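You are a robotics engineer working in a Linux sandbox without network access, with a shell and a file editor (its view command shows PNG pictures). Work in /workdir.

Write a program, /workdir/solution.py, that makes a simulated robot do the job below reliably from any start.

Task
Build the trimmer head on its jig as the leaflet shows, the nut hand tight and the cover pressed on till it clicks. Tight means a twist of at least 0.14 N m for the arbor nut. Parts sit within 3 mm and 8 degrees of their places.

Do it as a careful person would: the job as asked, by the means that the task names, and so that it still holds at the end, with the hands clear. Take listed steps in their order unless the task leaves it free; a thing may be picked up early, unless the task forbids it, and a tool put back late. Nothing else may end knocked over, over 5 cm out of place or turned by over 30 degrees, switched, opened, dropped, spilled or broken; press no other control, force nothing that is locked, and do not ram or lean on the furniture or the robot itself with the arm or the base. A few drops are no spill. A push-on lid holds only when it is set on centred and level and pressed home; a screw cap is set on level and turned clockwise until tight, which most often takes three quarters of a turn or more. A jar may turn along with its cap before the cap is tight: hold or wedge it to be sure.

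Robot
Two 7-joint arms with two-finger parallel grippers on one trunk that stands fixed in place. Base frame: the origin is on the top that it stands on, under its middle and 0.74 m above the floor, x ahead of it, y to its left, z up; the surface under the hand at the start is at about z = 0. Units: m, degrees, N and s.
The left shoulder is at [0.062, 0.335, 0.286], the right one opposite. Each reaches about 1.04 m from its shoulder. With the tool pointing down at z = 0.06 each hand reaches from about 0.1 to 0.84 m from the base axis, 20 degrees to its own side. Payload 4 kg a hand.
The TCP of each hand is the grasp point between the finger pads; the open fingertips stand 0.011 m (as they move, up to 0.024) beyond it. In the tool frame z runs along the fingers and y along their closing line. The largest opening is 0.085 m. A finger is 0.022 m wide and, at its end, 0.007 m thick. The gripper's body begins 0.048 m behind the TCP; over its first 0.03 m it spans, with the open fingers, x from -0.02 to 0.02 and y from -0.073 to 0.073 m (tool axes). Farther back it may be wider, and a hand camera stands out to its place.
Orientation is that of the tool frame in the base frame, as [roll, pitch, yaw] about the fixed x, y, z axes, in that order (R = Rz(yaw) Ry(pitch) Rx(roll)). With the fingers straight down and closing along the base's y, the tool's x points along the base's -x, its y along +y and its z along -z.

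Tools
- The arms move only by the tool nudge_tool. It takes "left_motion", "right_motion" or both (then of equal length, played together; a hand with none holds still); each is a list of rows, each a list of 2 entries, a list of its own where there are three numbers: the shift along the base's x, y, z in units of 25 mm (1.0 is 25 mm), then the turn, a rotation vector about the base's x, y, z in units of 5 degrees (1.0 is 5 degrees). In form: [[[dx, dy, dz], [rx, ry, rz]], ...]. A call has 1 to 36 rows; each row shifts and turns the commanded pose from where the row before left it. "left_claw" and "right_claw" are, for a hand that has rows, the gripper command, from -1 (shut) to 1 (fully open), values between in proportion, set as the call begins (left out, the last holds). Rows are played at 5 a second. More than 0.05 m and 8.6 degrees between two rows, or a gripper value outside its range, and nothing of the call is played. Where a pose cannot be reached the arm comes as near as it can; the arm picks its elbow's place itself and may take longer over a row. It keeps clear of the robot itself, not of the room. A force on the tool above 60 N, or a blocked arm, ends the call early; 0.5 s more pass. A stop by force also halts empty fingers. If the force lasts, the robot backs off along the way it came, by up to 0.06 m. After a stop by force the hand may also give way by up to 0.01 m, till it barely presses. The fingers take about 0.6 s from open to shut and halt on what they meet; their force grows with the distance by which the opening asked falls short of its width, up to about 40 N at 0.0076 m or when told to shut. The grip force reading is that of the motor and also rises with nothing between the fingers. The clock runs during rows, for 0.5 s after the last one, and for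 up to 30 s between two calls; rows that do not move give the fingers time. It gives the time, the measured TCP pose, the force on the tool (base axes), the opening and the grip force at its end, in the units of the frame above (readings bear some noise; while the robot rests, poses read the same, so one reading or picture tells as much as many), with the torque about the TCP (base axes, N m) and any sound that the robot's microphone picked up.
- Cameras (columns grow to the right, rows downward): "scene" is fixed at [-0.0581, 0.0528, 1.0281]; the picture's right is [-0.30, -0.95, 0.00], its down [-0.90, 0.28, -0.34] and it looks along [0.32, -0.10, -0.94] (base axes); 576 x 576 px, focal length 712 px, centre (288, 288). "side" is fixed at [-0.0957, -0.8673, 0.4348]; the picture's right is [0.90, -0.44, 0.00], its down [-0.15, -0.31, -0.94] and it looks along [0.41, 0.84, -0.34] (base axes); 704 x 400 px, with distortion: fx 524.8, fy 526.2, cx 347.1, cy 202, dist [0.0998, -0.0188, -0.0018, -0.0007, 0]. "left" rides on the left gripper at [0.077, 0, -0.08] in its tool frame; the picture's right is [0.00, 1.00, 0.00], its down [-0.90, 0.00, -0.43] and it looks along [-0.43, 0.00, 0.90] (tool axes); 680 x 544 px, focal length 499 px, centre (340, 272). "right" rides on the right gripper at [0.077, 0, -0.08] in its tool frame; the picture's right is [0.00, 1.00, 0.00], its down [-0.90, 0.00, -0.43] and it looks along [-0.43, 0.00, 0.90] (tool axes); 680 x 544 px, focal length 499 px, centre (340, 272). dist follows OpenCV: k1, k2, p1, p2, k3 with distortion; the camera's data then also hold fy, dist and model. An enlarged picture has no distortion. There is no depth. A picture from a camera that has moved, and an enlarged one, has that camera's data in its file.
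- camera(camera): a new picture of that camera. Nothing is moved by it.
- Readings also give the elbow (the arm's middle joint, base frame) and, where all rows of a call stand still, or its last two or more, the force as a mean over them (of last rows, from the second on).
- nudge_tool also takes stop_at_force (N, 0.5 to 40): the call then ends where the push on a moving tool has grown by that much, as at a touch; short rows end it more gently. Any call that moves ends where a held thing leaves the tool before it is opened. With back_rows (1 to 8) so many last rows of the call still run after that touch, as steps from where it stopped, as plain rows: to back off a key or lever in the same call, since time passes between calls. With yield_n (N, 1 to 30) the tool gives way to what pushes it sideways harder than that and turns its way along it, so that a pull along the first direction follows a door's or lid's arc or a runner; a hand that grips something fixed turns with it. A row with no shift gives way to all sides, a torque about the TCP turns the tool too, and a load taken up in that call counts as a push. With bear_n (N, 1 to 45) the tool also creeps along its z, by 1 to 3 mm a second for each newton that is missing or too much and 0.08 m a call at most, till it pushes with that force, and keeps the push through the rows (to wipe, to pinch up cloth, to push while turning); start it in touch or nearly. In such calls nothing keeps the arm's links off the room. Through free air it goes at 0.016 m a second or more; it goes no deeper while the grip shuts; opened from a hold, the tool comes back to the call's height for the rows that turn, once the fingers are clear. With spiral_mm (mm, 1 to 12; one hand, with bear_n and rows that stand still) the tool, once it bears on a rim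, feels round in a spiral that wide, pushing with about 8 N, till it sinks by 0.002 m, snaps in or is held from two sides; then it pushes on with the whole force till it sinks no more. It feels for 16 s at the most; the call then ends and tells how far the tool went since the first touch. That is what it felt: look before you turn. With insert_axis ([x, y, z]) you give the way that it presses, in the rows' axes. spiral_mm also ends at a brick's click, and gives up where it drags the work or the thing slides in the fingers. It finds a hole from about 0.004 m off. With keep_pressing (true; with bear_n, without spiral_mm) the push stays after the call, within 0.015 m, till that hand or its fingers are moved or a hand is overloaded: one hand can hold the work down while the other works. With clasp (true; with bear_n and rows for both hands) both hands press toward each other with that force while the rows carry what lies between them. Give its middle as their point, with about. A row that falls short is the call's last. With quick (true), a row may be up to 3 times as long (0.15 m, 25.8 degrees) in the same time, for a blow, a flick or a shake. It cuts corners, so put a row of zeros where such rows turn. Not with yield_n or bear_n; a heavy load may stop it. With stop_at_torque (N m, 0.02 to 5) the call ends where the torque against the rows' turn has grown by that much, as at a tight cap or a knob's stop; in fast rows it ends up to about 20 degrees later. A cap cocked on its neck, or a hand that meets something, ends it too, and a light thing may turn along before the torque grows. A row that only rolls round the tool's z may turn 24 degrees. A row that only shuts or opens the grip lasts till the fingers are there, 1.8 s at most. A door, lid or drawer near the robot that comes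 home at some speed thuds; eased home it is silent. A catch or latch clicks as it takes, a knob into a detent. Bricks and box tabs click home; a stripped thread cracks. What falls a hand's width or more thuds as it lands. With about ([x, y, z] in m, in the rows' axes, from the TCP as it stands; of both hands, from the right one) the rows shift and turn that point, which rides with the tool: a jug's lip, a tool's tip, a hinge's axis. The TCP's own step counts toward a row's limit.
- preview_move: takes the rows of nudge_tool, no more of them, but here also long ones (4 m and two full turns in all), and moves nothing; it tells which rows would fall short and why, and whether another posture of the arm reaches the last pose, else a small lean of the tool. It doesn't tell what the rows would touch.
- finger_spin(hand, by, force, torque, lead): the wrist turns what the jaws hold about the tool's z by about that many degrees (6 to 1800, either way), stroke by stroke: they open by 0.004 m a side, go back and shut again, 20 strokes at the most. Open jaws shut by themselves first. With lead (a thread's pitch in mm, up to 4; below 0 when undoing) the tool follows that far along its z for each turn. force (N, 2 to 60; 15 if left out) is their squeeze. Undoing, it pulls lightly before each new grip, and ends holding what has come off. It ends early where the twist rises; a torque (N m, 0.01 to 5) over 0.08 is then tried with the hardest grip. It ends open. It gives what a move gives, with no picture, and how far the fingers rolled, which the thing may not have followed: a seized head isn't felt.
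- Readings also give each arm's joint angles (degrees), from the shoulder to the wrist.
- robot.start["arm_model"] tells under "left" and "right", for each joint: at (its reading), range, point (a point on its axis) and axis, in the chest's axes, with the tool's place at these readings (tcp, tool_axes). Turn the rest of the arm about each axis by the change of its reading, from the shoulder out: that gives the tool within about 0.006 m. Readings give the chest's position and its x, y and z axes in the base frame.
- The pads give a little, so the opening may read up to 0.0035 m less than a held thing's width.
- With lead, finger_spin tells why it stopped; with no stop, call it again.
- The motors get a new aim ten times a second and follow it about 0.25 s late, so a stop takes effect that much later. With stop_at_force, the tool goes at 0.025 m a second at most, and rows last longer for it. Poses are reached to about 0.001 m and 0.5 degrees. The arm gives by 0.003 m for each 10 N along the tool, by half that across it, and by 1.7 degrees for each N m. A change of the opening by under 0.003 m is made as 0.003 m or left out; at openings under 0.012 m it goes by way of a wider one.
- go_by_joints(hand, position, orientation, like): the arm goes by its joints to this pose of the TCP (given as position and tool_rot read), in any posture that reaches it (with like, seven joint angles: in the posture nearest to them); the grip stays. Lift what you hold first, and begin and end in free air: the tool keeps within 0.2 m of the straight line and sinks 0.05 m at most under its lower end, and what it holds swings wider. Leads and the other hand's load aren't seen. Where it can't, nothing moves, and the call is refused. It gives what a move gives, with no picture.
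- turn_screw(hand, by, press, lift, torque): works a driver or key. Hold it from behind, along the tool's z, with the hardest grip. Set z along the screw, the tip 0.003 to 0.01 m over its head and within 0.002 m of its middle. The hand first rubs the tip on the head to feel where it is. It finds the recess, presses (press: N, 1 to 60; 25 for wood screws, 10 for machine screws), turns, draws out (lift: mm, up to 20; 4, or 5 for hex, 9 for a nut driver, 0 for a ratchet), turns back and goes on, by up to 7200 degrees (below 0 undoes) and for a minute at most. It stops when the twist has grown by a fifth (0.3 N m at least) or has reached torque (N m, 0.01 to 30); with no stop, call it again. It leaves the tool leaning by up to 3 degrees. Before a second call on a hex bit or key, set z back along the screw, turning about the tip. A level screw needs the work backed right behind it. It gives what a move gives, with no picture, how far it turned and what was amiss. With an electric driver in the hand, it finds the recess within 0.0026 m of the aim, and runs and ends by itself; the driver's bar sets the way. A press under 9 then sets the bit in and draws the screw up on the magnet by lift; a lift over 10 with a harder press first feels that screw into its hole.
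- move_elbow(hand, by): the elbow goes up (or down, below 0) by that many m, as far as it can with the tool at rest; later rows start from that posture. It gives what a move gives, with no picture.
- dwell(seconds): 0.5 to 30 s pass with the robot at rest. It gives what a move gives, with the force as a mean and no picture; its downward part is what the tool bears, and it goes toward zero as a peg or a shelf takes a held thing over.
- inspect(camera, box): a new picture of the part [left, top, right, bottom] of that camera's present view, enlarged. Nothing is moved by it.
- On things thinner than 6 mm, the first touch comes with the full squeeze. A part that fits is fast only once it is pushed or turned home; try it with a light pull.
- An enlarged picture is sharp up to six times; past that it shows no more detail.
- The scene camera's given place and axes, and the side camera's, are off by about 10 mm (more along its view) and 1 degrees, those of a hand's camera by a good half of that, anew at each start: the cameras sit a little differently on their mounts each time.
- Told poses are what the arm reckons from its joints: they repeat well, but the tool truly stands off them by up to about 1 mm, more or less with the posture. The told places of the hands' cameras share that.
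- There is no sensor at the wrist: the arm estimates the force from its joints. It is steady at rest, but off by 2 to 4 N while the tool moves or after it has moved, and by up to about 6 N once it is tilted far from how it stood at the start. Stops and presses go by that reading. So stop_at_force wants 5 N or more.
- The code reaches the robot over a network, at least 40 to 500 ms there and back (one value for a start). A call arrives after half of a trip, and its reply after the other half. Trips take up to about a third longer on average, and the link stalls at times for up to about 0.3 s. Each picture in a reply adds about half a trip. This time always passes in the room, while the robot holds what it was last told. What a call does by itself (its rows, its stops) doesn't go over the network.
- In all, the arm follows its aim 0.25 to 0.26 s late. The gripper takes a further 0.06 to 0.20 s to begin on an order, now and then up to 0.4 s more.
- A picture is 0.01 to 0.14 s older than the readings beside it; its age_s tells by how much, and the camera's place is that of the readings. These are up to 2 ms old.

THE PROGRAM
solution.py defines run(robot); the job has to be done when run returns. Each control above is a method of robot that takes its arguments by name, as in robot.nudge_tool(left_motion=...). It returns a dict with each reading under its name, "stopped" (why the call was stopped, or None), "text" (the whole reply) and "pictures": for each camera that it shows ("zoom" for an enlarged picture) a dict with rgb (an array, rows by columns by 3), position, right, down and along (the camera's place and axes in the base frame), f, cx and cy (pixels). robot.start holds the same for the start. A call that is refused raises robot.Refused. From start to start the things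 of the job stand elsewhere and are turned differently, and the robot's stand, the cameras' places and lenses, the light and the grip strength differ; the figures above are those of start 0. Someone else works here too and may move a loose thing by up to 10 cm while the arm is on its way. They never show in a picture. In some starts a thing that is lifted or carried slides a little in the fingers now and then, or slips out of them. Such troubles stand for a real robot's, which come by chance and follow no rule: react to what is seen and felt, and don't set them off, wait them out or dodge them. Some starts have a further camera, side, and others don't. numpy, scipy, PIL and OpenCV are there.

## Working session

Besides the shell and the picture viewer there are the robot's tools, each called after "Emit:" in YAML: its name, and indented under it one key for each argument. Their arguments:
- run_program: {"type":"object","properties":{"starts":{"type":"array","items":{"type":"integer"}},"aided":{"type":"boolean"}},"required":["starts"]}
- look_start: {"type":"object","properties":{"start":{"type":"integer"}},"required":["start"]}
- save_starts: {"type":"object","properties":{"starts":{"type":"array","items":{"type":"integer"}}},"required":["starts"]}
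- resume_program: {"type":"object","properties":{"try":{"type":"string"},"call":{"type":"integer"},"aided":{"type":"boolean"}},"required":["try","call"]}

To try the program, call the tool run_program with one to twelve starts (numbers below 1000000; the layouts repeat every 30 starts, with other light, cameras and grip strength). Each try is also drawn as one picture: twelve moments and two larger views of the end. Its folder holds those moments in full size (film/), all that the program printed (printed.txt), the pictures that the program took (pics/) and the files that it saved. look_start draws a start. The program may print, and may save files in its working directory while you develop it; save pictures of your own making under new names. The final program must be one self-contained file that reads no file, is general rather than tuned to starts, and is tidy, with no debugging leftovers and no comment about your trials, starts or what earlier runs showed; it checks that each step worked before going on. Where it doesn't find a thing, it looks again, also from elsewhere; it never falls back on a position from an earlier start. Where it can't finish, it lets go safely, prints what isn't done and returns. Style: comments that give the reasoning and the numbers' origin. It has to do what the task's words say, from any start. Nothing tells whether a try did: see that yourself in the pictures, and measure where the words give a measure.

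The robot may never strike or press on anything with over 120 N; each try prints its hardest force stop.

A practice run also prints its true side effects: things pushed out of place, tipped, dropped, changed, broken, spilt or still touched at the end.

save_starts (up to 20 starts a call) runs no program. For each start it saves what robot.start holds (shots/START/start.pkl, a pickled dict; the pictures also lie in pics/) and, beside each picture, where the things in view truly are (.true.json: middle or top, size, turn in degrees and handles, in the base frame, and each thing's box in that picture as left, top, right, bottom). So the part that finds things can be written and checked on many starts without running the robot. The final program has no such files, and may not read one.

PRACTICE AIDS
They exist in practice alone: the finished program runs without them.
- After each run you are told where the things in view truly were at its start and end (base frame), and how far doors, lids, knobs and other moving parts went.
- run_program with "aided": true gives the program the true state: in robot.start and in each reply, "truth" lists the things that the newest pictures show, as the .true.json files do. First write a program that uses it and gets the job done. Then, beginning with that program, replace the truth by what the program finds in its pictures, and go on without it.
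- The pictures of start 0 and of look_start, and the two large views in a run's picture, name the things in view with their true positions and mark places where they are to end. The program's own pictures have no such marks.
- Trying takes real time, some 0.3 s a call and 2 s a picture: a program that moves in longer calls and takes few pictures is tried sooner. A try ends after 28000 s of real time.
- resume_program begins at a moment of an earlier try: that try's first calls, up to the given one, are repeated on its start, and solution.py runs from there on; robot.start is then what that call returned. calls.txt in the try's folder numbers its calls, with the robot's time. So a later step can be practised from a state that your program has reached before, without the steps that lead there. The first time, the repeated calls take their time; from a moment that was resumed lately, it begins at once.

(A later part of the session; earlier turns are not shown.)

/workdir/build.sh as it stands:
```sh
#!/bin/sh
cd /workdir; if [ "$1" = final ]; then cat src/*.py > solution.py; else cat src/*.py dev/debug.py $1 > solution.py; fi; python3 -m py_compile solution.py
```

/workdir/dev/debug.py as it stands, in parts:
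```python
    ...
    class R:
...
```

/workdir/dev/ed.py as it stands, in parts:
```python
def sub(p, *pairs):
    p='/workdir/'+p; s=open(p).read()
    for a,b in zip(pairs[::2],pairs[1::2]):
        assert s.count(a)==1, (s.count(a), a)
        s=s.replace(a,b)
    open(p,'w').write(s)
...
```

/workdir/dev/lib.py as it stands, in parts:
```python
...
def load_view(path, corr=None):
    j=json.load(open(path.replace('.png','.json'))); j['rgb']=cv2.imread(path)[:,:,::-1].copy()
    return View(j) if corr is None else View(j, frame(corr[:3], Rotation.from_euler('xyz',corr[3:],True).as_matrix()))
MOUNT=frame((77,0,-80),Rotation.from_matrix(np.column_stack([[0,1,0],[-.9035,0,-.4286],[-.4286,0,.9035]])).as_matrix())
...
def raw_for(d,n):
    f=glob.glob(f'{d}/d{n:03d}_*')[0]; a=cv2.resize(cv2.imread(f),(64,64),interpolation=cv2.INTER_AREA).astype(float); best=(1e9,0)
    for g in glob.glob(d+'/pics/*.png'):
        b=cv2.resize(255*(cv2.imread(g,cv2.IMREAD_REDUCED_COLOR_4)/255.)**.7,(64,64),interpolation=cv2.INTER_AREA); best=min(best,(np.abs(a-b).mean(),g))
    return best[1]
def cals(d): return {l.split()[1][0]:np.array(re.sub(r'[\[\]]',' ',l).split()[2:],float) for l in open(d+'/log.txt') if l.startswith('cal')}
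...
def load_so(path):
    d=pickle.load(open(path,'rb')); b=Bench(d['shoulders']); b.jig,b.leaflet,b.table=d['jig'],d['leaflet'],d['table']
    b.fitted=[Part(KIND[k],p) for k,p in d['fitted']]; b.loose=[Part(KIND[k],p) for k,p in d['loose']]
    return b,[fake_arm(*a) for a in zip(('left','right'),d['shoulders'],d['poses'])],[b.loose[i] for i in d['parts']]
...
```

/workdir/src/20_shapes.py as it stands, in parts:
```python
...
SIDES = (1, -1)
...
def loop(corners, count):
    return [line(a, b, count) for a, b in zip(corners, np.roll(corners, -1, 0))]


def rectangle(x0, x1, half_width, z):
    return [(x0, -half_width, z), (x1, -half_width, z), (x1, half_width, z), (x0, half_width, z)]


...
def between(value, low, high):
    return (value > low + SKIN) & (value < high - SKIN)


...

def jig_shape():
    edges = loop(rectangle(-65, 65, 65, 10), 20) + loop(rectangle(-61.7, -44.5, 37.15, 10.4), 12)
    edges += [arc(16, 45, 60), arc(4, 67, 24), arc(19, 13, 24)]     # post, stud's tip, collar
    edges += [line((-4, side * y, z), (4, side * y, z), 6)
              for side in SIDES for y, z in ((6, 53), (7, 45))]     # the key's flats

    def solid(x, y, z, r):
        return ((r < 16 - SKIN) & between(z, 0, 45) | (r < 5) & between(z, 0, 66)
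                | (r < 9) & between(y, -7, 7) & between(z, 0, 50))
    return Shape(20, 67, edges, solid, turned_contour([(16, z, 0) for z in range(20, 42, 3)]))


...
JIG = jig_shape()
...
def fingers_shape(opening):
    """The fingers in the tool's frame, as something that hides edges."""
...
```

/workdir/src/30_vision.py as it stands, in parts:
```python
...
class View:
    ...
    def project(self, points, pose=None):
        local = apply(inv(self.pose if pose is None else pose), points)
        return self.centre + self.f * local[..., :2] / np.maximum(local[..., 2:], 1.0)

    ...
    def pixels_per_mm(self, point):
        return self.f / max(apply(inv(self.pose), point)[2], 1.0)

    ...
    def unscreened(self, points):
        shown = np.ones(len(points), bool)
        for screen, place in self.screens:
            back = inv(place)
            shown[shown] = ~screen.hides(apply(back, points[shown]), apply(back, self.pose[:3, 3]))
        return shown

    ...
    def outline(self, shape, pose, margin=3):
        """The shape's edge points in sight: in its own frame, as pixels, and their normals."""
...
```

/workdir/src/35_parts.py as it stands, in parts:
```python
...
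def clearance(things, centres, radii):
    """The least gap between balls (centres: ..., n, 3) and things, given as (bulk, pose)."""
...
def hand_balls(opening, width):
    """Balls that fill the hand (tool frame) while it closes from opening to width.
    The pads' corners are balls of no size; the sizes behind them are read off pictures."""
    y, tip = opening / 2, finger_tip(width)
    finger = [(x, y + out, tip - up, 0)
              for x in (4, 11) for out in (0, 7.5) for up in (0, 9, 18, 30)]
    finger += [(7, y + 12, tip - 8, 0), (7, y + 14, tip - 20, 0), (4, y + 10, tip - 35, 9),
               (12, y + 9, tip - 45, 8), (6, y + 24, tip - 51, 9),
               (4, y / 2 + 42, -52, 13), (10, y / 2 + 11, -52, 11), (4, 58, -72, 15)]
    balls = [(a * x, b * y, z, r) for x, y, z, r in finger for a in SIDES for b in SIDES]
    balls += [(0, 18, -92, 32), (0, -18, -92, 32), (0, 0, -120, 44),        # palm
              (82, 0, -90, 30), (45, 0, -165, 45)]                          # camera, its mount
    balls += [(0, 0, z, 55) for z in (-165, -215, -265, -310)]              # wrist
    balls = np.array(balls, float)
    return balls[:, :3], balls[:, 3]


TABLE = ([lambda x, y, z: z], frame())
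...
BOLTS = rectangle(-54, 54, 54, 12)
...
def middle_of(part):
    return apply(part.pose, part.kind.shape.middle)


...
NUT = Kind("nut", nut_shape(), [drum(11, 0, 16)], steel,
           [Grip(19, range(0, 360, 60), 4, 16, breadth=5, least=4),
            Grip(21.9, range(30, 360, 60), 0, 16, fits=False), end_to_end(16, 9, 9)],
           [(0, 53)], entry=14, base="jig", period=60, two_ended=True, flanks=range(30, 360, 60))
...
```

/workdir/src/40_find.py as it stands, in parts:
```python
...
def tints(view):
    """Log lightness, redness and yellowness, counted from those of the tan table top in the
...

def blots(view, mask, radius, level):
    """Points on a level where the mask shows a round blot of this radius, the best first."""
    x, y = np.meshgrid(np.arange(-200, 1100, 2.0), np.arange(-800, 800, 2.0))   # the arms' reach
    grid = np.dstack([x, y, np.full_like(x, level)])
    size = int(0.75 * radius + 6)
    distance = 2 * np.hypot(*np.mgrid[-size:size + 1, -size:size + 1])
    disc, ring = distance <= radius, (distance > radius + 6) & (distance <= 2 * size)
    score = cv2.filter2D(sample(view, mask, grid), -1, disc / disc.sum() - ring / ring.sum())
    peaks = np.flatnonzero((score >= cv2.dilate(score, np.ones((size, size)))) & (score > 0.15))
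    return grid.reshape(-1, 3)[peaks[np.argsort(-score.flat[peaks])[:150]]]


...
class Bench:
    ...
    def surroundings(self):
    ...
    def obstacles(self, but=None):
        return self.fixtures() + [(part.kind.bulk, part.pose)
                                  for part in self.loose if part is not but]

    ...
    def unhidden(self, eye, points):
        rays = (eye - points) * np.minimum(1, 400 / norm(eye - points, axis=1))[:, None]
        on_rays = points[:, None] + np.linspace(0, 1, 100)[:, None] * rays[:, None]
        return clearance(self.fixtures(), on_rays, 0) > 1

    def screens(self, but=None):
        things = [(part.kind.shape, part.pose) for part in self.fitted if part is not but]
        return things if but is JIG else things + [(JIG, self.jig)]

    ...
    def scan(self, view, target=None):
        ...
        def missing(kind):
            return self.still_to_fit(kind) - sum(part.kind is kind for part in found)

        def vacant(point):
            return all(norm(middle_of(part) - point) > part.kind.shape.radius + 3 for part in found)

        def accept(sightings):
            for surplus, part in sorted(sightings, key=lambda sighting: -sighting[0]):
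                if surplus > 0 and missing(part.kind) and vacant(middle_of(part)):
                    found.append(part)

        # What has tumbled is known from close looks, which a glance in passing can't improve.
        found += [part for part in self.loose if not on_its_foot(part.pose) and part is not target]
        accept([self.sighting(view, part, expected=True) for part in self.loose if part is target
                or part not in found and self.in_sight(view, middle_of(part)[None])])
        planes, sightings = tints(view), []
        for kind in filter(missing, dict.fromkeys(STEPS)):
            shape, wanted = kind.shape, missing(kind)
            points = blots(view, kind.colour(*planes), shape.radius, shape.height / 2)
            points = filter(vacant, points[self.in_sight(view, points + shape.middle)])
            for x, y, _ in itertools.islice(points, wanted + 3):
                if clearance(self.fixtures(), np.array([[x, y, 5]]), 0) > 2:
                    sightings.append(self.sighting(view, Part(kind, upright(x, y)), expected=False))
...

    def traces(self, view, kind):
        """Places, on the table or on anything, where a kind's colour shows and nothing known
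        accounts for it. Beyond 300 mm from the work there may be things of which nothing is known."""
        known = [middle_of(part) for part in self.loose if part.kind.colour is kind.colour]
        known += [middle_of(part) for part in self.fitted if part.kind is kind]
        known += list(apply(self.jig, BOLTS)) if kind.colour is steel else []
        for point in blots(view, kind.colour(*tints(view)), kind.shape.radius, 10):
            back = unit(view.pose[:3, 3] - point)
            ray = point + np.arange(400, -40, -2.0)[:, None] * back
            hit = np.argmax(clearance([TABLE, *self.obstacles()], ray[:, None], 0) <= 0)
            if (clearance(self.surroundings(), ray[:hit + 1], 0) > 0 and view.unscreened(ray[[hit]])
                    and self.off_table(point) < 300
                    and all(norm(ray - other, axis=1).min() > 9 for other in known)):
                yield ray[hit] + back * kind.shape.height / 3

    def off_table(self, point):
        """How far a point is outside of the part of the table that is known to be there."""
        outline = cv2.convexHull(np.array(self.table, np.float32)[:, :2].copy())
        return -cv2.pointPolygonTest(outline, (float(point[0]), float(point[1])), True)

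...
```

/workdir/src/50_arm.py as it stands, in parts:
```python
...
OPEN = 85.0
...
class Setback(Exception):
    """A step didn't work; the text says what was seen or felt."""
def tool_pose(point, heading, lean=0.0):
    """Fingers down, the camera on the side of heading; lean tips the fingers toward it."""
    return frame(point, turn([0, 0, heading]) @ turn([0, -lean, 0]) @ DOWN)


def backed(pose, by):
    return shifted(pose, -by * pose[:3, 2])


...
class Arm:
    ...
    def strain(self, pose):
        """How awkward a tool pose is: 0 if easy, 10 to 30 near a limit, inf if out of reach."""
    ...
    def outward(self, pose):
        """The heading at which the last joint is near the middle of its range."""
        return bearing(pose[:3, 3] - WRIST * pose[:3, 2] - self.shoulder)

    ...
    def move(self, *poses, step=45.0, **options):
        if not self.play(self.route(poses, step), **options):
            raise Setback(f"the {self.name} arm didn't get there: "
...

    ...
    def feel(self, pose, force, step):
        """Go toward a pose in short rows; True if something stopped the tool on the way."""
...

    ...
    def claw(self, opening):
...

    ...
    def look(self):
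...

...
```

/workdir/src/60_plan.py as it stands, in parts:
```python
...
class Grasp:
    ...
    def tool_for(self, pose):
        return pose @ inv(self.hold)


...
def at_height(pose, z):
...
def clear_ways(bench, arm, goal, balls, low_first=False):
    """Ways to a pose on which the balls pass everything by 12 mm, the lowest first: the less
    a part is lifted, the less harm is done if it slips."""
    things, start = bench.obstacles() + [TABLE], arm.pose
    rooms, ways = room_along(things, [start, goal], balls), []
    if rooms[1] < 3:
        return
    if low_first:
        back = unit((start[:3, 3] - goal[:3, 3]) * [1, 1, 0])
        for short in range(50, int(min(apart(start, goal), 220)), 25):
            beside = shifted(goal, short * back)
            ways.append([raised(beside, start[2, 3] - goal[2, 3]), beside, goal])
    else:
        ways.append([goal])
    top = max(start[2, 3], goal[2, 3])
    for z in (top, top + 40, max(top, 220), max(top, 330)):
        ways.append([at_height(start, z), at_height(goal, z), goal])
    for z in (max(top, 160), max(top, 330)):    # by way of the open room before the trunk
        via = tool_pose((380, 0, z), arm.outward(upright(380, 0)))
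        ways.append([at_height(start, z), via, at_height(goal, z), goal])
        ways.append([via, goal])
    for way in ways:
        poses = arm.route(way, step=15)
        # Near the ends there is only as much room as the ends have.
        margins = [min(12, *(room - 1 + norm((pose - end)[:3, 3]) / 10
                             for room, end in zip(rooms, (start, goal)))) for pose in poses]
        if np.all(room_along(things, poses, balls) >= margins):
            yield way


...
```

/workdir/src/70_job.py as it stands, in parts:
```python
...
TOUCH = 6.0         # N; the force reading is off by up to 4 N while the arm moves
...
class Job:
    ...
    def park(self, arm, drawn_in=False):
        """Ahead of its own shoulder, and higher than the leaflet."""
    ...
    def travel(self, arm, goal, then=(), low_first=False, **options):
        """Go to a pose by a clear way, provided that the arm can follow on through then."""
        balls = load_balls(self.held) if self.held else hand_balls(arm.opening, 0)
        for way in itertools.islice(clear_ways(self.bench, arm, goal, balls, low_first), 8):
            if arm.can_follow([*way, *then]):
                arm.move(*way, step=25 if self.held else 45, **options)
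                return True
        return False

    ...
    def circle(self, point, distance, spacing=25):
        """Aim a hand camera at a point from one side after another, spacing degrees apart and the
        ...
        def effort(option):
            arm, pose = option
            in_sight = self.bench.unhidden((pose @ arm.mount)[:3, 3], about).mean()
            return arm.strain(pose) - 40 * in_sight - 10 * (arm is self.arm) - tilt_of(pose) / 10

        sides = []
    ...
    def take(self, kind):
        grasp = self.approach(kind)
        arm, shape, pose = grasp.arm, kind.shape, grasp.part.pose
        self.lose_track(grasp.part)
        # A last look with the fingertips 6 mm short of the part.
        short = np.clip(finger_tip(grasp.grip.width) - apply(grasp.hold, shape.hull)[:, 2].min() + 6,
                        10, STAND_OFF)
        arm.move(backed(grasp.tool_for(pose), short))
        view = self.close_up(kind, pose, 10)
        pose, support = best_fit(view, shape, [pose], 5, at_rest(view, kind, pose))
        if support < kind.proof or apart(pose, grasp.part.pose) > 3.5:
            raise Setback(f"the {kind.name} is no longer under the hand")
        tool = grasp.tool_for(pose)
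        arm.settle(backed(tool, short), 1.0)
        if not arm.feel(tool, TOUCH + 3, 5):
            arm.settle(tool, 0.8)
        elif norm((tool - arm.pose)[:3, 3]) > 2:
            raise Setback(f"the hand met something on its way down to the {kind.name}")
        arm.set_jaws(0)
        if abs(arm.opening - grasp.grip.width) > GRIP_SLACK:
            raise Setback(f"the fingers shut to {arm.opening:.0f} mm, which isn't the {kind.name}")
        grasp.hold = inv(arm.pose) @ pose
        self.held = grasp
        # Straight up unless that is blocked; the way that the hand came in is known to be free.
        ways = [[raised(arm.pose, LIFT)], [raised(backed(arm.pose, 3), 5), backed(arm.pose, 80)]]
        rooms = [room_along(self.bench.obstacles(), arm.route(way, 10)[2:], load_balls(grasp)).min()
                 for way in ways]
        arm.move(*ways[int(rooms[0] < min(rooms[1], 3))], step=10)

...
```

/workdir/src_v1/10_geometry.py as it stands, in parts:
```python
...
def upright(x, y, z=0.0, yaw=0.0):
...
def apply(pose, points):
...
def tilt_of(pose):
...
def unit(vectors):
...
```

View /workdir/pics/a.png

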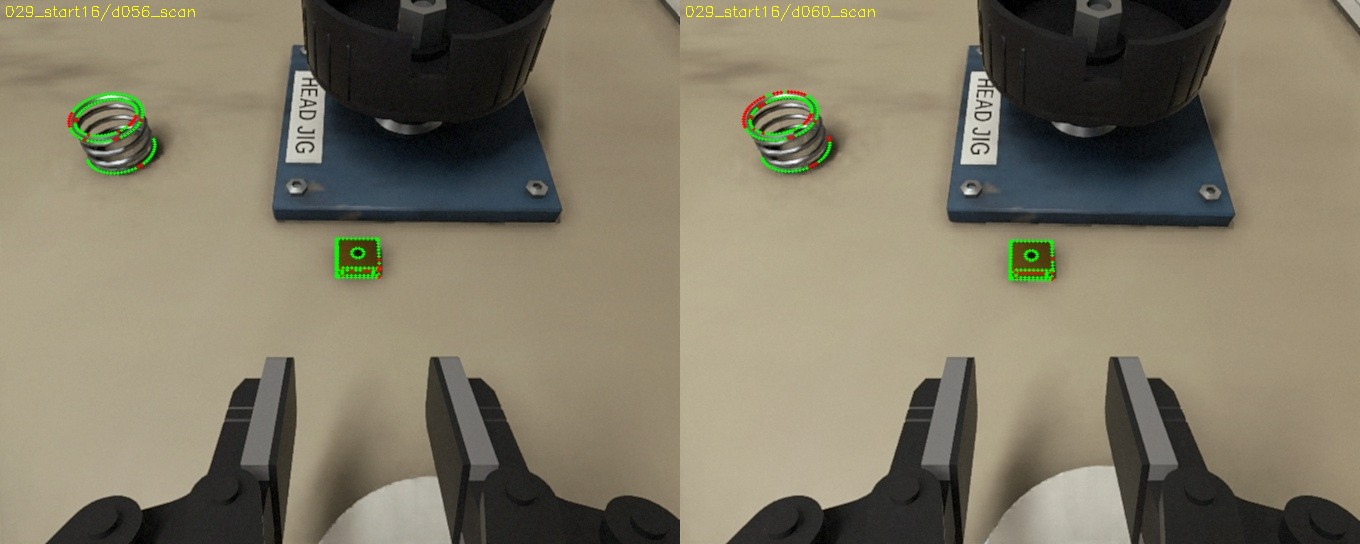

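```bash
cd /workdir && cat > /tmp/x.py <<'E'

def run(robot):
    job = Job(robot); L, R = job.arms
    job.park(L); job.park(R)
    R.move(tool_pose((380, -200, 400), 90, 80), **R.claw(OPEN))
    for n, h in enumerate((0, -90)):
        L.move(tool_pose((380, 90, 220), h), **L.claw(34))
        v = R.look(); im = (255 * (v.rgb[:, :, ::-1] / 255.) ** .6).astype(np.uint8).copy()
        for c, r in zip(*hand_balls(34, 34)):
            p = apply(L.pose, c); cv2.circle(im, tuple(int(a) for a in v.project(p)), int(max(1, r * v.pixels_per_mm(p))), (0, 255, 0), 1, cv2.LINE_AA)
        cv2.imwrite(f'h{n}.png', im)
E
./build.sh /tmp/x.py
```

```text
(no output)
```

Emit:
run_program:
  starts: [17]
  aided: true

```text
start 17: the program ran to its end; ended at 23 s after 7 calls; force stops 0; side effects: none; picture: runs/030_start17/film.png
truly, at the start (base frame, m): head housing middle [0.372, 0.132, 0.018], turned -164.0 degrees; line eyelet middle [0.357, -0.257, 0.008], turned -11.0 degrees; line eyelet middle [0.27, 0.06, 0.008], turned -99.0 degrees; head spring middle [0.162, -0.006, 0.012], turned -115.0 degrees; wound spool middle [0.165, -0.126, 0.018], turned 109.0 degrees; bump knob middle [0.18, -0.354, 0.014], turned 114.0 degrees; arbor nut middle [0.313, -0.222, 0.008], turned -175.0 degrees; head cover middle [0.336, -0.404, 0.01], turned -63.0 degrees; leaflet middle [0.641, -0.014, 0.133], turned -88.0 degrees
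truly, at the end (base frame, m): head housing middle [0.372, 0.132, 0.018], turned -164.0 degrees; line eyelet middle [0.357, -0.257, 0.008], turned -11.0 degrees; line eyelet middle [0.27, 0.06, 0.008], turned -99.0 degrees; head spring middle [0.162, -0.006, 0.012], turned -115.0 degrees; wound spool middle [0.165, -0.126, 0.018], turned 109.0 degrees; bump knob middle [0.18, -0.354, 0.014], turned 114.0 degrees; arbor nut middle [0.313, -0.222, 0.008], turned -175.0 degrees; head cover middle [0.336, -0.404, 0.01], turned -63.0 degrees; leaflet middle [0.641, -0.014, 0.133], turned -88.0 degrees
```

```bash
cd /workdir && python3 -c "
import cv2,numpy as np
cv2.imwrite('pics/a.png',cv2.resize(np.hstack([cv2.imread(f'runs/030_start17/h{n}.png')[:450,180:520] for n in (0,1)]),None,fx=1.8,fy=1.8))"
```

```text
(no output)
```

View /workdir/pics/a.png

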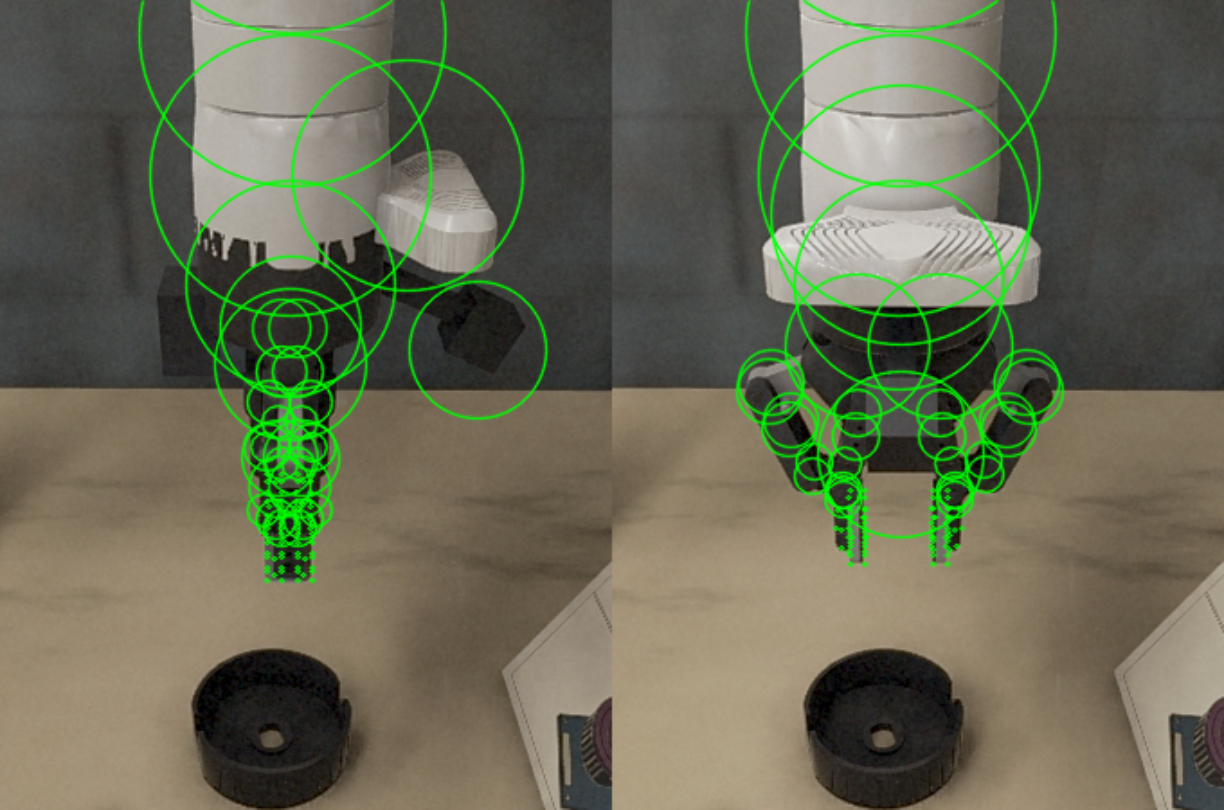

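```bash
cd /workdir && cat > /tmp/e.py <<'E'
exec(open('dev/ed.py').read())
F='src/40_find.py'; J='src/70_job.py'; P='src/60_plan.py'
sub('src/35_parts.py','''    balls = [(a * x, b * y, z, r) for x, y, z, r in finger for a in SIDES for b in SIDES]
    balls += [(0, 18, -92, 32), (0, -18, -92, 32), (0, 0, -120, 44),        # palm
              (82, 0, -90, 30), (45, 0, -165, 45)]                          # camera, its mount
    balls += [(0, 0, z, 55) for z in (-165, -215, -265, -310)]              # wrist
''','''    body = [(0, 18, -92, 34),                               # palm
            (-42, 12, -92, 22), (-42, 12, -116, 22),        # the block on its back
            (62, 25, -148, 38)]                             # the housing above the camera
    balls = [(a * x, b * y, z, r) for x, y, z, r in finger for a in SIDES for b in SIDES]
    balls += [(x, b * y, z, r) for x, y, z, r in body for b in SIDES]
    balls += [(82, 0, -90, 30), (0, 0, -120, 46)]           # camera, coupling
    balls += [(0, 0, z, 55) for z in (-165, -215, -265, -310)]
''')
sub(P,'''    for z in (top, top + 40, max(top, 220), max(top, 330)):
        ways.append([at_height(start, z), at_height(goal, z), goal])
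    for z in (max(top, 160), max(top, 330)):    # by way of the open room before the trunk
        via = tool_pose((380, 0, z), arm.outward(upright(380, 0)))
        ways.append([at_height(start, z), via, at_height(goal, z), goal])
        ways.append([via, goal])
''','''    for z in sorted([top, top + 40, 220, 330]):     # over the trunk, over the leaflet
        if min(start[2, 3], goal[2, 3]) <= z <= max(top, 330):
            ways.append([at_height(start, z), at_height(goal, z), goal])
    ways.append([backed(start, 70), backed(goal, 30), goal])
    for z in (160, 330):    # by way of the open room before the trunk
        via = tool_pose((380, 0, z), arm.outward(upright(380, 0)))
        ways.append([at_height(start, z), via, at_height(goal, z), goal])
        ways.append([via, goal])
''')
sub(J,'itertools.islice(clear_ways(self.bench, arm, goal, balls, low_first), 8)','clear_ways(self.bench, arm, goal, balls, low_first)',
'''            in_sight = self.bench.unhidden((pose @ arm.mount)[:3, 3], about).mean()
            return arm.strain(pose) - 40 * in_sight - 10 * (arm is self.arm) - tilt_of(pose) / 10
''','''            eye = (pose @ arm.mount)[:3, 3]
            in_sight, aslant = self.bench.unhidden(eye, about).mean(), norm(unit(eye - point)[:2])
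            return arm.strain(pose) - 40 * in_sight + 20 * aslant - 10 * (arm is self.arm)
''','''        arm.move(backed(grasp.tool_for(pose), short))
''','''        if arm.feel(backed(grasp.tool_for(pose), short), 2 * TOUCH, 5):
            raise Setback(f"the hand met something on its way to the {kind.name}")
''')
sub(F,'''                if surplus > 0 and missing(part.kind) and vacant(middle_of(part)):
''','''                if surplus > 0 and missing(part.kind) and (expected or vacant(middle_of(part))):
''','def accept(sightings):','def accept(sightings, expected):','accept(sightings)\n','accept(sightings, expected=False)\n',
'''self.in_sight(view, middle_of(part)[None])])''','''self.in_sight(view, middle_of(part)[None])], expected=True)''',
'''def blots(view, mask, radius, level):''','''def blots(view, mask, radius, level, least=0.15):''','(score > 0.15)','(score > least)')
between(F,'    def traces(','    def off_table(','''    def unexplained(self, view, kind):
        """Where a kind's colour shows, less the edges of known things and those of like colour."""
        mask = kind.colour(*tints(view)).astype(np.float32)
        known = [(part.kind.shape, part.pose) for part in self.loose + self.fitted]
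        for shape, pose in [(JIG, self.jig), *known] if kind.colour is steel else ():
            radius = int(3 * view.pixels_per_mm(pose[:3, 3]) + 2)
            for pixel in view.outline(shape, pose)[1].round().astype(int).tolist():
                cv2.circle(mask, pixel, radius, 0, cv2.FILLED)
        alike = [apply(part.pose, part.kind.shape.hull) for part in self.loose + self.fitted
                 if part.kind.colour is kind.colour]
        alike += [apply(self.jig, at) + rectangle(-7, 7, 7, 0) for at in BOLTS]
        alike += [apply(self.jig, LABEL)] if kind.colour is steel else []
        for points in alike:
            cv2.fillConvexPoly(mask, cv2.convexHull(view.project(points).astype(np.int32)), 0)
        return mask

    def traces(self, view, kind):
        """Places, on the table or on anything, where a part of this kind may lie. Far from the
        work there may be other things, so only what can roll is sought there."""
        radius = kind.shape.radius
        for point in blots(view, self.unexplained(view, kind), radius, 10):
            back = unit(view.pose[:3, 3] - point)
            ray = point + np.arange(400, -40, -2.0)[:, None] * back
            hit = np.argmax(clearance([TABLE, *self.obstacles()], ray[:, None], 0) <= 0)
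            if (clearance(self.surroundings(), ray[:hit + 1], 0) > 0
                    and view.unscreened(point + rectangle(-10, 10, 10, 110)).all()
                    and self.off_table(point) < (100 if kind.period else 300)):
                yield ray[hit] + back * kind.shape.height / 3

''')
sub(F,'view.unscreened(point + rectangle(-10, 10, 10, 110)).all()','view.unscreened(ray[hit] + 40 * back + rectangle(-8, 8, 8, 0)).all()',', least=0.15):','):','(score > least)','(score > 0.15)')
sub('src/20_shapes.py','def jig_shape():','LABEL = rectangle(-61.7, -44.5, 37.15, 10.4)\n\n\ndef jig_shape():','loop(rectangle(-61.7, -44.5, 37.15, 10.4), 12)','loop(LABEL, 12)')
E
python3 /tmp/e.py; cat > /tmp/t.py <<'E'
exec(open('dev/lib.py').read())
ims=[]
for d,so,ns,truth in (('runs/029_start22',None,(10,17),(293,-17,57)),('runs/029_start16',None,(11,18),(355,0,68))):
  b,arms,parts=load_so(sorted(glob.glob(d+'/so*.pkl'))[1]); b.loose=[p for p in b.loose if p.kind is not NUT]
  for n in ns:
    v=load_view(raw_for(d,n),cals(d)['r'][:6]); v.screens=[(fingers_shape(85),v.told@inv(MOUNT))]+b.screens()
    print(d,n,glob.glob(f'{d}/d{n:03d}*'),[tuple(p.round().astype(int).tolist()) for p in b.traces(v,NUT)][:8],truth)
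    m=b.unexplained(v,NUT); ims+=[cv2.cvtColor((255*m).astype(np.uint8),cv2.COLOR_GRAY2BGR)]
cv2.imwrite('pics/b.png',cv2.resize(np.hstack(ims),None,fx=.6,fy=.6,interpolation=cv2.INTER_AREA))
E
python3 /tmp/t.py
```

```text
runs/029_start22 10 ['runs/029_start22/d010_scan.jpg'] [(110, -300, 1), (353, -23, 69), (312, -76, 51), (254, 17, 3), (279, -77, 52), (366, 17, 11), (264, -50, 52), (94, 27, 2)] (293, -17, 57)
runs/029_start22 17 ['runs/029_start22/d017_scan.jpg'] [(332, -277, 3), (252, -51, 67), (245, 16, 8), (234, -97, 3), (253, -37, 61), (305, -288, 3), (293, -46, 66), (299, 4, 62)] (293, -17, 57)
runs/029_start16 11 ['runs/029_start16/d011_scan.jpg'] [(370, -43, 53), (328, -24, 54), (365, 51, 55), (370, 9, 53)] (355, 0, 68)
runs/029_start16 18 ['runs/029_start16/d018_scan.jpg'] [(340, 29, 52), (428, -7, 4), (374, 38, 58), (407, -9, 72), (404, -22, 64), (390, -42, 61), (420, -60, 15), (314, -8, 51)] (355, 0, 68)
```

View /workdir/pics/b.png

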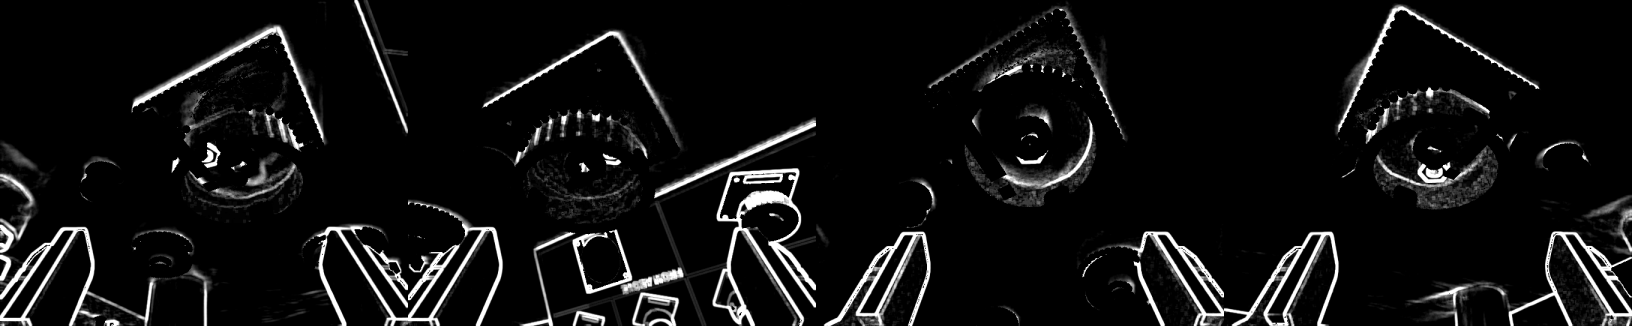

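```bash
cd /workdir && wc -l src/*.py && cat src/00_head.py src/10_geometry.py src/20_shapes.py
```

```text
   22 src/00_head.py
   77 src/10_geometry.py
  235 src/20_shapes.py
  192 src/30_vision.py
  203 src/35_parts.py
  293 src/40_find.py
  166 src/50_arm.py
  190 src/60_plan.py
  462 src/70_job.py
 1840 total
"""Build the trimmer head on its jig: housing, nut, two eyelets, spring, spool, knob, cover.

The scene camera finds the jig and the parts by colour and outline. Each hand camera is
then calibrated on the jig and measures each part three times: where it lies, how it sits
in the fingers, and how it sits in the head. Parts are lowered by touch, searched in where
they catch, and pressed home. A part that can't be gripped the way it is fitted (too far,
hemmed in, fallen over) is first stood upright on a free spot.
"""

import copy
import itertools
from dataclasses import dataclass, field, replace
from functools import cached_property, partial
from typing import Callable

import cv2
import numpy as np
from numpy.linalg import inv, norm
from scipy.optimize import least_squares
from scipy.spatial.transform import Rotation


# ---------------------------------------------------------------------------
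# Geometry. Lengths are in mm and angles in degrees throughout; a pose is a
# 4 x 4 matrix.
# ---------------------------------------------------------------------------

def frame(origin=(0, 0, 0), axes=None):
    pose = np.eye(4)
    pose[:3, 3] = origin
    if axes is not None:
        pose[:3, :3] = axes
    return pose


def turn(vector):
    return Rotation.from_rotvec(vector, degrees=True).as_matrix()


def turn_between(a, b):
    """The rotation vector, in the outer axes, that turns pose a into pose b."""
    return Rotation.from_matrix(b[:3, :3] @ a[:3, :3].T).as_rotvec(degrees=True)


def upright(x, y, z=0.0, yaw=0.0):
    return frame((x, y, z), turn([0, 0, yaw]))


def apply(pose, points):
    return np.asarray(points, float) @ pose[:3, :3].T + pose[:3, 3]


def shifted(pose, by):
    return frame(pose[:3, 3] + by, pose[:3, :3])


def raised(pose, by):
    return shifted(pose, [0, 0, by])


def varied(pose, change, pivot=(0, 0, 0)):
    """The pose shifted by change[:3] and turned by change[3:] about its own point pivot."""
    axes = turn(change[3:]) @ pose[:3, :3]
    return frame(apply(pose, pivot) + change[:3] - axes @ np.asarray(pivot, float), axes)


def yaw_of(pose):
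    return np.degrees(np.arctan2(pose[1, 0], pose[0, 0]))


def tilt_of(pose):
    return np.degrees(np.arccos(np.clip(pose[2, 2], -1, 1)))


def bearing(vector):
    return np.degrees(np.arctan2(vector[1], vector[0]))


def toward(angle):
    return np.array([np.cos(np.radians(angle)), np.sin(np.radians(angle)), 0.0])


def wrap(angle, period=360.0):
    return (angle + period / 2) % period - period / 2


def beyond(value, low, high):
    return np.maximum(np.maximum(low - value, value - high), 0)


def unit(vectors):
    return vectors / np.maximum(norm(vectors, axis=-1, keepdims=True), 1e-9)


def apart(a, b):
    """Distance of two poses as seen from above."""
    return norm(a[:2, 3] - b[:2, 3])


# ---------------------------------------------------------------------------
# Shapes. The sizes are triangulated from hand camera pictures of the parts.
# Each frame has its origin in the middle of the foot and z up, and lies as
# the jig's frame once the part is fitted: the label at -x, the slots at +-y.
# ---------------------------------------------------------------------------

SIDES = (1, -1)
SKIN = 0.1      # solids are this much thinner than their edges, so as not to hide them


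def line(a, b, count):
    a, b = np.array(a, float), np.array(b, float)
    share = (np.arange(count)[:, None] + 0.5) / count
    return a + share * (b - a), np.tile(unit(b - a), (count, 1))


def arc(radius, z, count, start=0.0, end=360.0):
    angle = np.radians(start + (np.arange(count) + 0.5) / count * (end - start))
    cos, sin, zero = np.cos(angle), np.sin(angle), np.zeros(count)
    return (np.column_stack([radius * cos, radius * sin, zero + z]),
            np.column_stack([-sin, cos, zero]))


def loop(corners, count):
    return [line(a, b, count) for a, b in zip(corners, np.roll(corners, -1, 0))]


def rectangle(x0, x1, half_width, z):
    return [(x0, -half_width, z), (x1, -half_width, z), (x1, half_width, z), (x0, half_width, z)]


class Shape:
    """Edges to look for, and a solid(x, y, z, r) that tells which of them are hidden.

    contour(eye) adds the outlines of smooth surfaces, which depend on the viewpoint;
    slack is how closely (mm) the edges follow the real ones.
    """

    def __init__(self, radius, height, edges, solid, contour=None, slack=0.2):
        self.radius, self.height, self.slack = radius, height, slack
        self.edges, self.solid, self.contour = edges, solid, contour
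        self.middle = np.array([0, 0, height / 2])

    @cached_property
    def hull(self):
        """Points all round the outside, about 3 mm apart."""
        edges = list(self.edges)
        for side in [(0, 0, 1), *map(toward, range(0, 180, 15))] if self.contour else ():
            edges += self.contour(1000 * np.array(side))
        points = np.vstack([points for points, _ in edges])
        return points[np.unique(np.round(points / 3), axis=0, return_index=True)[1]]

    def hides(self, points, eye):
        rays = unit(eye - points)
        size = np.hypot(self.radius, self.height / 2)
        first = np.maximum(np.sum((self.middle - points) * rays, axis=1) - size, 0.6)
        steps = first[:, None] + np.arange(0, 2 * size, np.clip(size / 40, 0.6, 1.5))
        x, y, z = (points.T[..., None] + rays.T[..., None] * steps).astype(np.float32)
        return self.solid(x, y, z, np.sqrt(x * x + y * y)).any(1)

    def edges_from(self, eye):
        edges = self.edges + (self.contour(eye) if self.contour else [])
        points, tangents = (np.vstack(column) for column in zip(*edges))
        shown = ~self.hides(points, eye)
        return points[shown], tangents[shown]


def between(value, low, high):
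    return (value > low + SKIN) & (value < high - SKIN)


def turned_contour(profile):
    """Outline of a turned surface given by rows of radius, z and the normal's elevation."""
    r, z, elevation = np.array(profile, float).T
    nr, nz = np.cos(np.radians(elevation)), np.sin(np.radians(elevation))

    def contour(eye):
        cos = (nr * r + nz * (z - eye[2])) / (nr * max(np.hypot(*eye[:2]), 1e-3))
        grazed = np.abs(cos) < 1
        edges = []
        for side in SIDES:
            angle = np.arctan2(eye[1], eye[0]) + side * np.arccos(np.clip(cos, -1, 1))
            points = np.column_stack([r * np.cos(angle), r * np.sin(angle), z])[grazed]
            normals = np.column_stack([nr * np.cos(angle), nr * np.sin(angle), nz])[grazed]
            spaced = np.unique(np.round(points / 2.5), axis=0, return_index=True)[1]
            edges.append((points[spaced], unit(np.cross(normals, eye - points))[spaced]))
        return edges
    return contour


LABEL = rectangle(-61.7, -44.5, 37.15, 10.4)


def jig_shape():
    edges = loop(rectangle(-65, 65, 65, 10), 20) + loop(LABEL, 12)
    edges += [arc(16, 45, 60), arc(4, 67, 24), arc(19, 13, 24)]     # post, stud's tip, collar
    edges += [line((-4, side * y, z), (4, side * y, z), 6)
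              for side in SIDES for y, z in ((6, 53), (7, 45))]     # the key's flats

    def solid(x, y, z, r):
        return ((r < 16 - SKIN) & between(z, 0, 45) | (r < 5) & between(z, 0, 66)
                | (r < 9) & between(y, -7, 7) & between(z, 0, 50))
    return Shape(20, 67, edges, solid, turned_contour([(16, z, 0) for z in range(20, 42, 3)]))


def housing_shape():
    edges = [arc(13.9, 8, 30), arc(13.9, 4, 20)]                    # hub
    for radius, flat in ((51.8, 49.5), (48.15, 46.5)):              # the wall, outside and inside
        half = np.degrees(np.arcsin(flat / radius))
        end = np.sqrt(radius ** 2 - flat ** 2)
        edges += [arc(radius, 36, 40, middle - half, middle + half) for middle in (0, 180)]
        for side, y in itertools.product(SIDES, (flat, -flat)):     # flats and slots
            edges += [line((side * 7, y, 36), (side * end, y, 36), 3),
                      line((side * 7, y, 36), (side * 7, y, 20), 5),
                      line((0, y, 20), (side * 7, y, 20), 3)]
    edges += [line((a * 7, b * 46.5, 36), (a * 7, b * 49.5, 36), 4) for a in SIDES for b in SIDES]
    edges += [line((-5, side * 7.5, 8), (5, side * 7.5, 8), 6) for side in SIDES]
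    for middle in (0, 180):                                         # keyed hole and foot
        edges += [arc(10, 8, 8, middle - 45, middle + 45),
                  arc(51.8, 0, 16, middle - 70, middle + 70)]

    def solid(x, y, z, r):
        wall = ((r > 48.15 + SKIN) | (abs(y) > 46.5 + SKIN)) & ((abs(x) > 7.1) | (z < 19.9))
        return ((r < 51.8 - SKIN) & between(y, -49.5, 49.5) & between(z, 0, 36)
                & (wall | (r < 13.9 - SKIN) & (z < 8 - SKIN) | (z < 4 - SKIN)))
    return Shape(52, 36, edges, solid)


def nut_shape():
    corners = np.array([9.5 / np.cos(np.pi / 6) * toward(a) for a in range(0, 360, 60)])
    top = corners + [0, 0, 16]
    edges = loop(top, 8) + loop(corners, 5) + [arc(5.5, 16, 30), arc(5.5, 0, 16)]
    edges += [line(a, b, 6) for a, b in zip(corners, top)]

    def solid(x, y, z, r):
        across = np.maximum(abs(y), abs(y) / 2 + abs(x) * np.cos(np.pi / 6))
        return (across < 9.5 - SKIN / 2) & (r > 5.5 + SKIN) & between(z, 0, 16)
    return Shape(11, 16, edges, solid)


def eyelet_shape():
    """Two flanges of 18 x 16 x 1.55 on a core 13.3 wide; the rims are slightly rounded."""
    edges = []
    for a in SIDES:
        for z in (0.15, 15.85):
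            edges += [line((-9, a * y, z), (9, a * y, z), 10) for y in (2, 3.55)]
            edges += [line((a * 6.65, -2, z), (a * 6.65, 2, z), 5)]
            edges += [line((a * 9, b * 2.2, z), (a * 9, b * 3.35, z), 3) for b in SIDES]
        edges += [line((a * 9, b * y, 0), (a * 9, b * y, 16), 9) for b in SIDES for y in (2, 3.55)]
        points, tangents = arc(2.6, a * 3.55, 12)
        edges.append((points[:, [0, 2, 1]] + [0, 0, 8], tangents[:, [0, 2, 1]]))

    def solid(x, y, z, _):
        return (between(x, -9, 9) & (abs(y) < 3.52) & between(z, 0.15, 15.85)
                & (between(x, -6.65, 6.65) | (abs(y) > 2.03)))
    return Shape(9.7, 16, edges, solid)


def spring_shape():
    """The two closed end turns of the 2.6 mm wire; the turns between are a maze of glints."""
    wire, tangents = (np.vstack(column) for column in zip(arc(15.7, 2, 60), arc(15.7, 22, 60)))

    def contour(eye):
        aside = 1.3 * unit(np.cross(tangents, eye - wire))
        return [(wire + side * aside, tangents) for side in SIDES]

    def solid(x, y, z, r):
        return np.hypot(r - 15.7, beyond(z, 2, 22)) < 1.3 - SKIN
    return Shape(17, 24, [], solid, contour, slack=0.4)


def spool_shape():
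    edges = [arc(41.1, 22.7, 90), arc(41.1, 19.3, 40), arc(41.1, 0.4, 40),  # flanges
             arc(12, 22.7, 16), arc(12, 33.9, 24)]                          # boss

    def solid(x, y, z, r):
        return (r < 41.1 - SKIN) & between(z, 0.4, 22.7) | (r < 12 - SKIN) & between(z, 1, 33.9)
    return Shape(41.2, 35, edges, solid, slack=0.35)


def knob_shape():
    corner, centre = 5.9, 19.8      # the crown's rounding and the height of its centre
    profile = [(21.8 - corner + corner * np.cos(np.radians(a)),
                centre + corner * np.sin(np.radians(a)), a) for a in np.arange(0, 75, 0.1)]
    profile += [(21.8, z, 0) for z in range(5, 19, 3)]

    def solid(x, y, z, r):
        crown = np.hypot(np.maximum(r - 21.8 + corner, 0), np.maximum(z - centre, 0))
        return (r < 27 - SKIN) & between(z, 0.2, 2.9) | (crown < corner - 0.3) & (z > 1)
    return Shape(27, 28, [arc(27, 2.9, 60), arc(27, 0.2, 40), arc(21.8, 2.9, 30)], solid,
                 turned_contour(profile), slack=0.35)


def cover_shape():
    edges = [arc(55.6, 7.8, 90), arc(55.6, 0.4, 50),                        # skirt
             arc(25.8, 19.2, 50), arc(23, 19.2, 50), arc(23, 6, 30)]        # collar

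    def solid(x, y, z, r):
        return (between(r, 23, 55.6) & between(z, 6, 7.8) | between(r, 52, 55.6)
                & between(z, 0.4, 7) | between(r, 23, 25.8) & between(z, 6, 19.2))
    return Shape(55.6, 19.2, edges, solid, slack=0.35)


LEAFLET_SLOPE = 60.0


def on_leaflet(across, up):
    """A point of the leaflet, an A3 board that leans back from its lower edge along +x."""
    cos, sin, _ = toward(LEAFLET_SLOPE)
    return up * cos, across, 4 + up * sin


LEAFLET_CORNERS = [on_leaflet(-210, 0), on_leaflet(210, 0),
                   on_leaflet(210, 300), on_leaflet(-210, 300)]
LEAFLET = Shape(1, 0, loop(LEAFLET_CORNERS, 50), lambda x, y, z, r: r < 0, slack=2.5)
JIG = jig_shape()


def finger_tip(opening):
    """How far the fingertips stand beyond the TCP. They swing on 57 mm links, which
    gives the stated 11 mm when open and 24 mm when shut."""
    return np.sqrt(57.15 ** 2 - (opening / 2 - 5.5) ** 2) - 32.8


def fingers_shape(opening):
    """The fingers in the tool's frame, as something that hides edges."""
    tip = finger_tip(opening)

    def solid(x, y, z, _):
        out, back = abs(y) - opening / 2, tip - z
        pads = (abs(x) < 11.7) & (back > -0.7) & (out > -0.2) & (out < 8.5 + back / 3)
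        return pads | (abs(x) < 19) & (back > 43) & (out > 2)
    return Shape(opening / 2 + 70, 0, [], solid)
```

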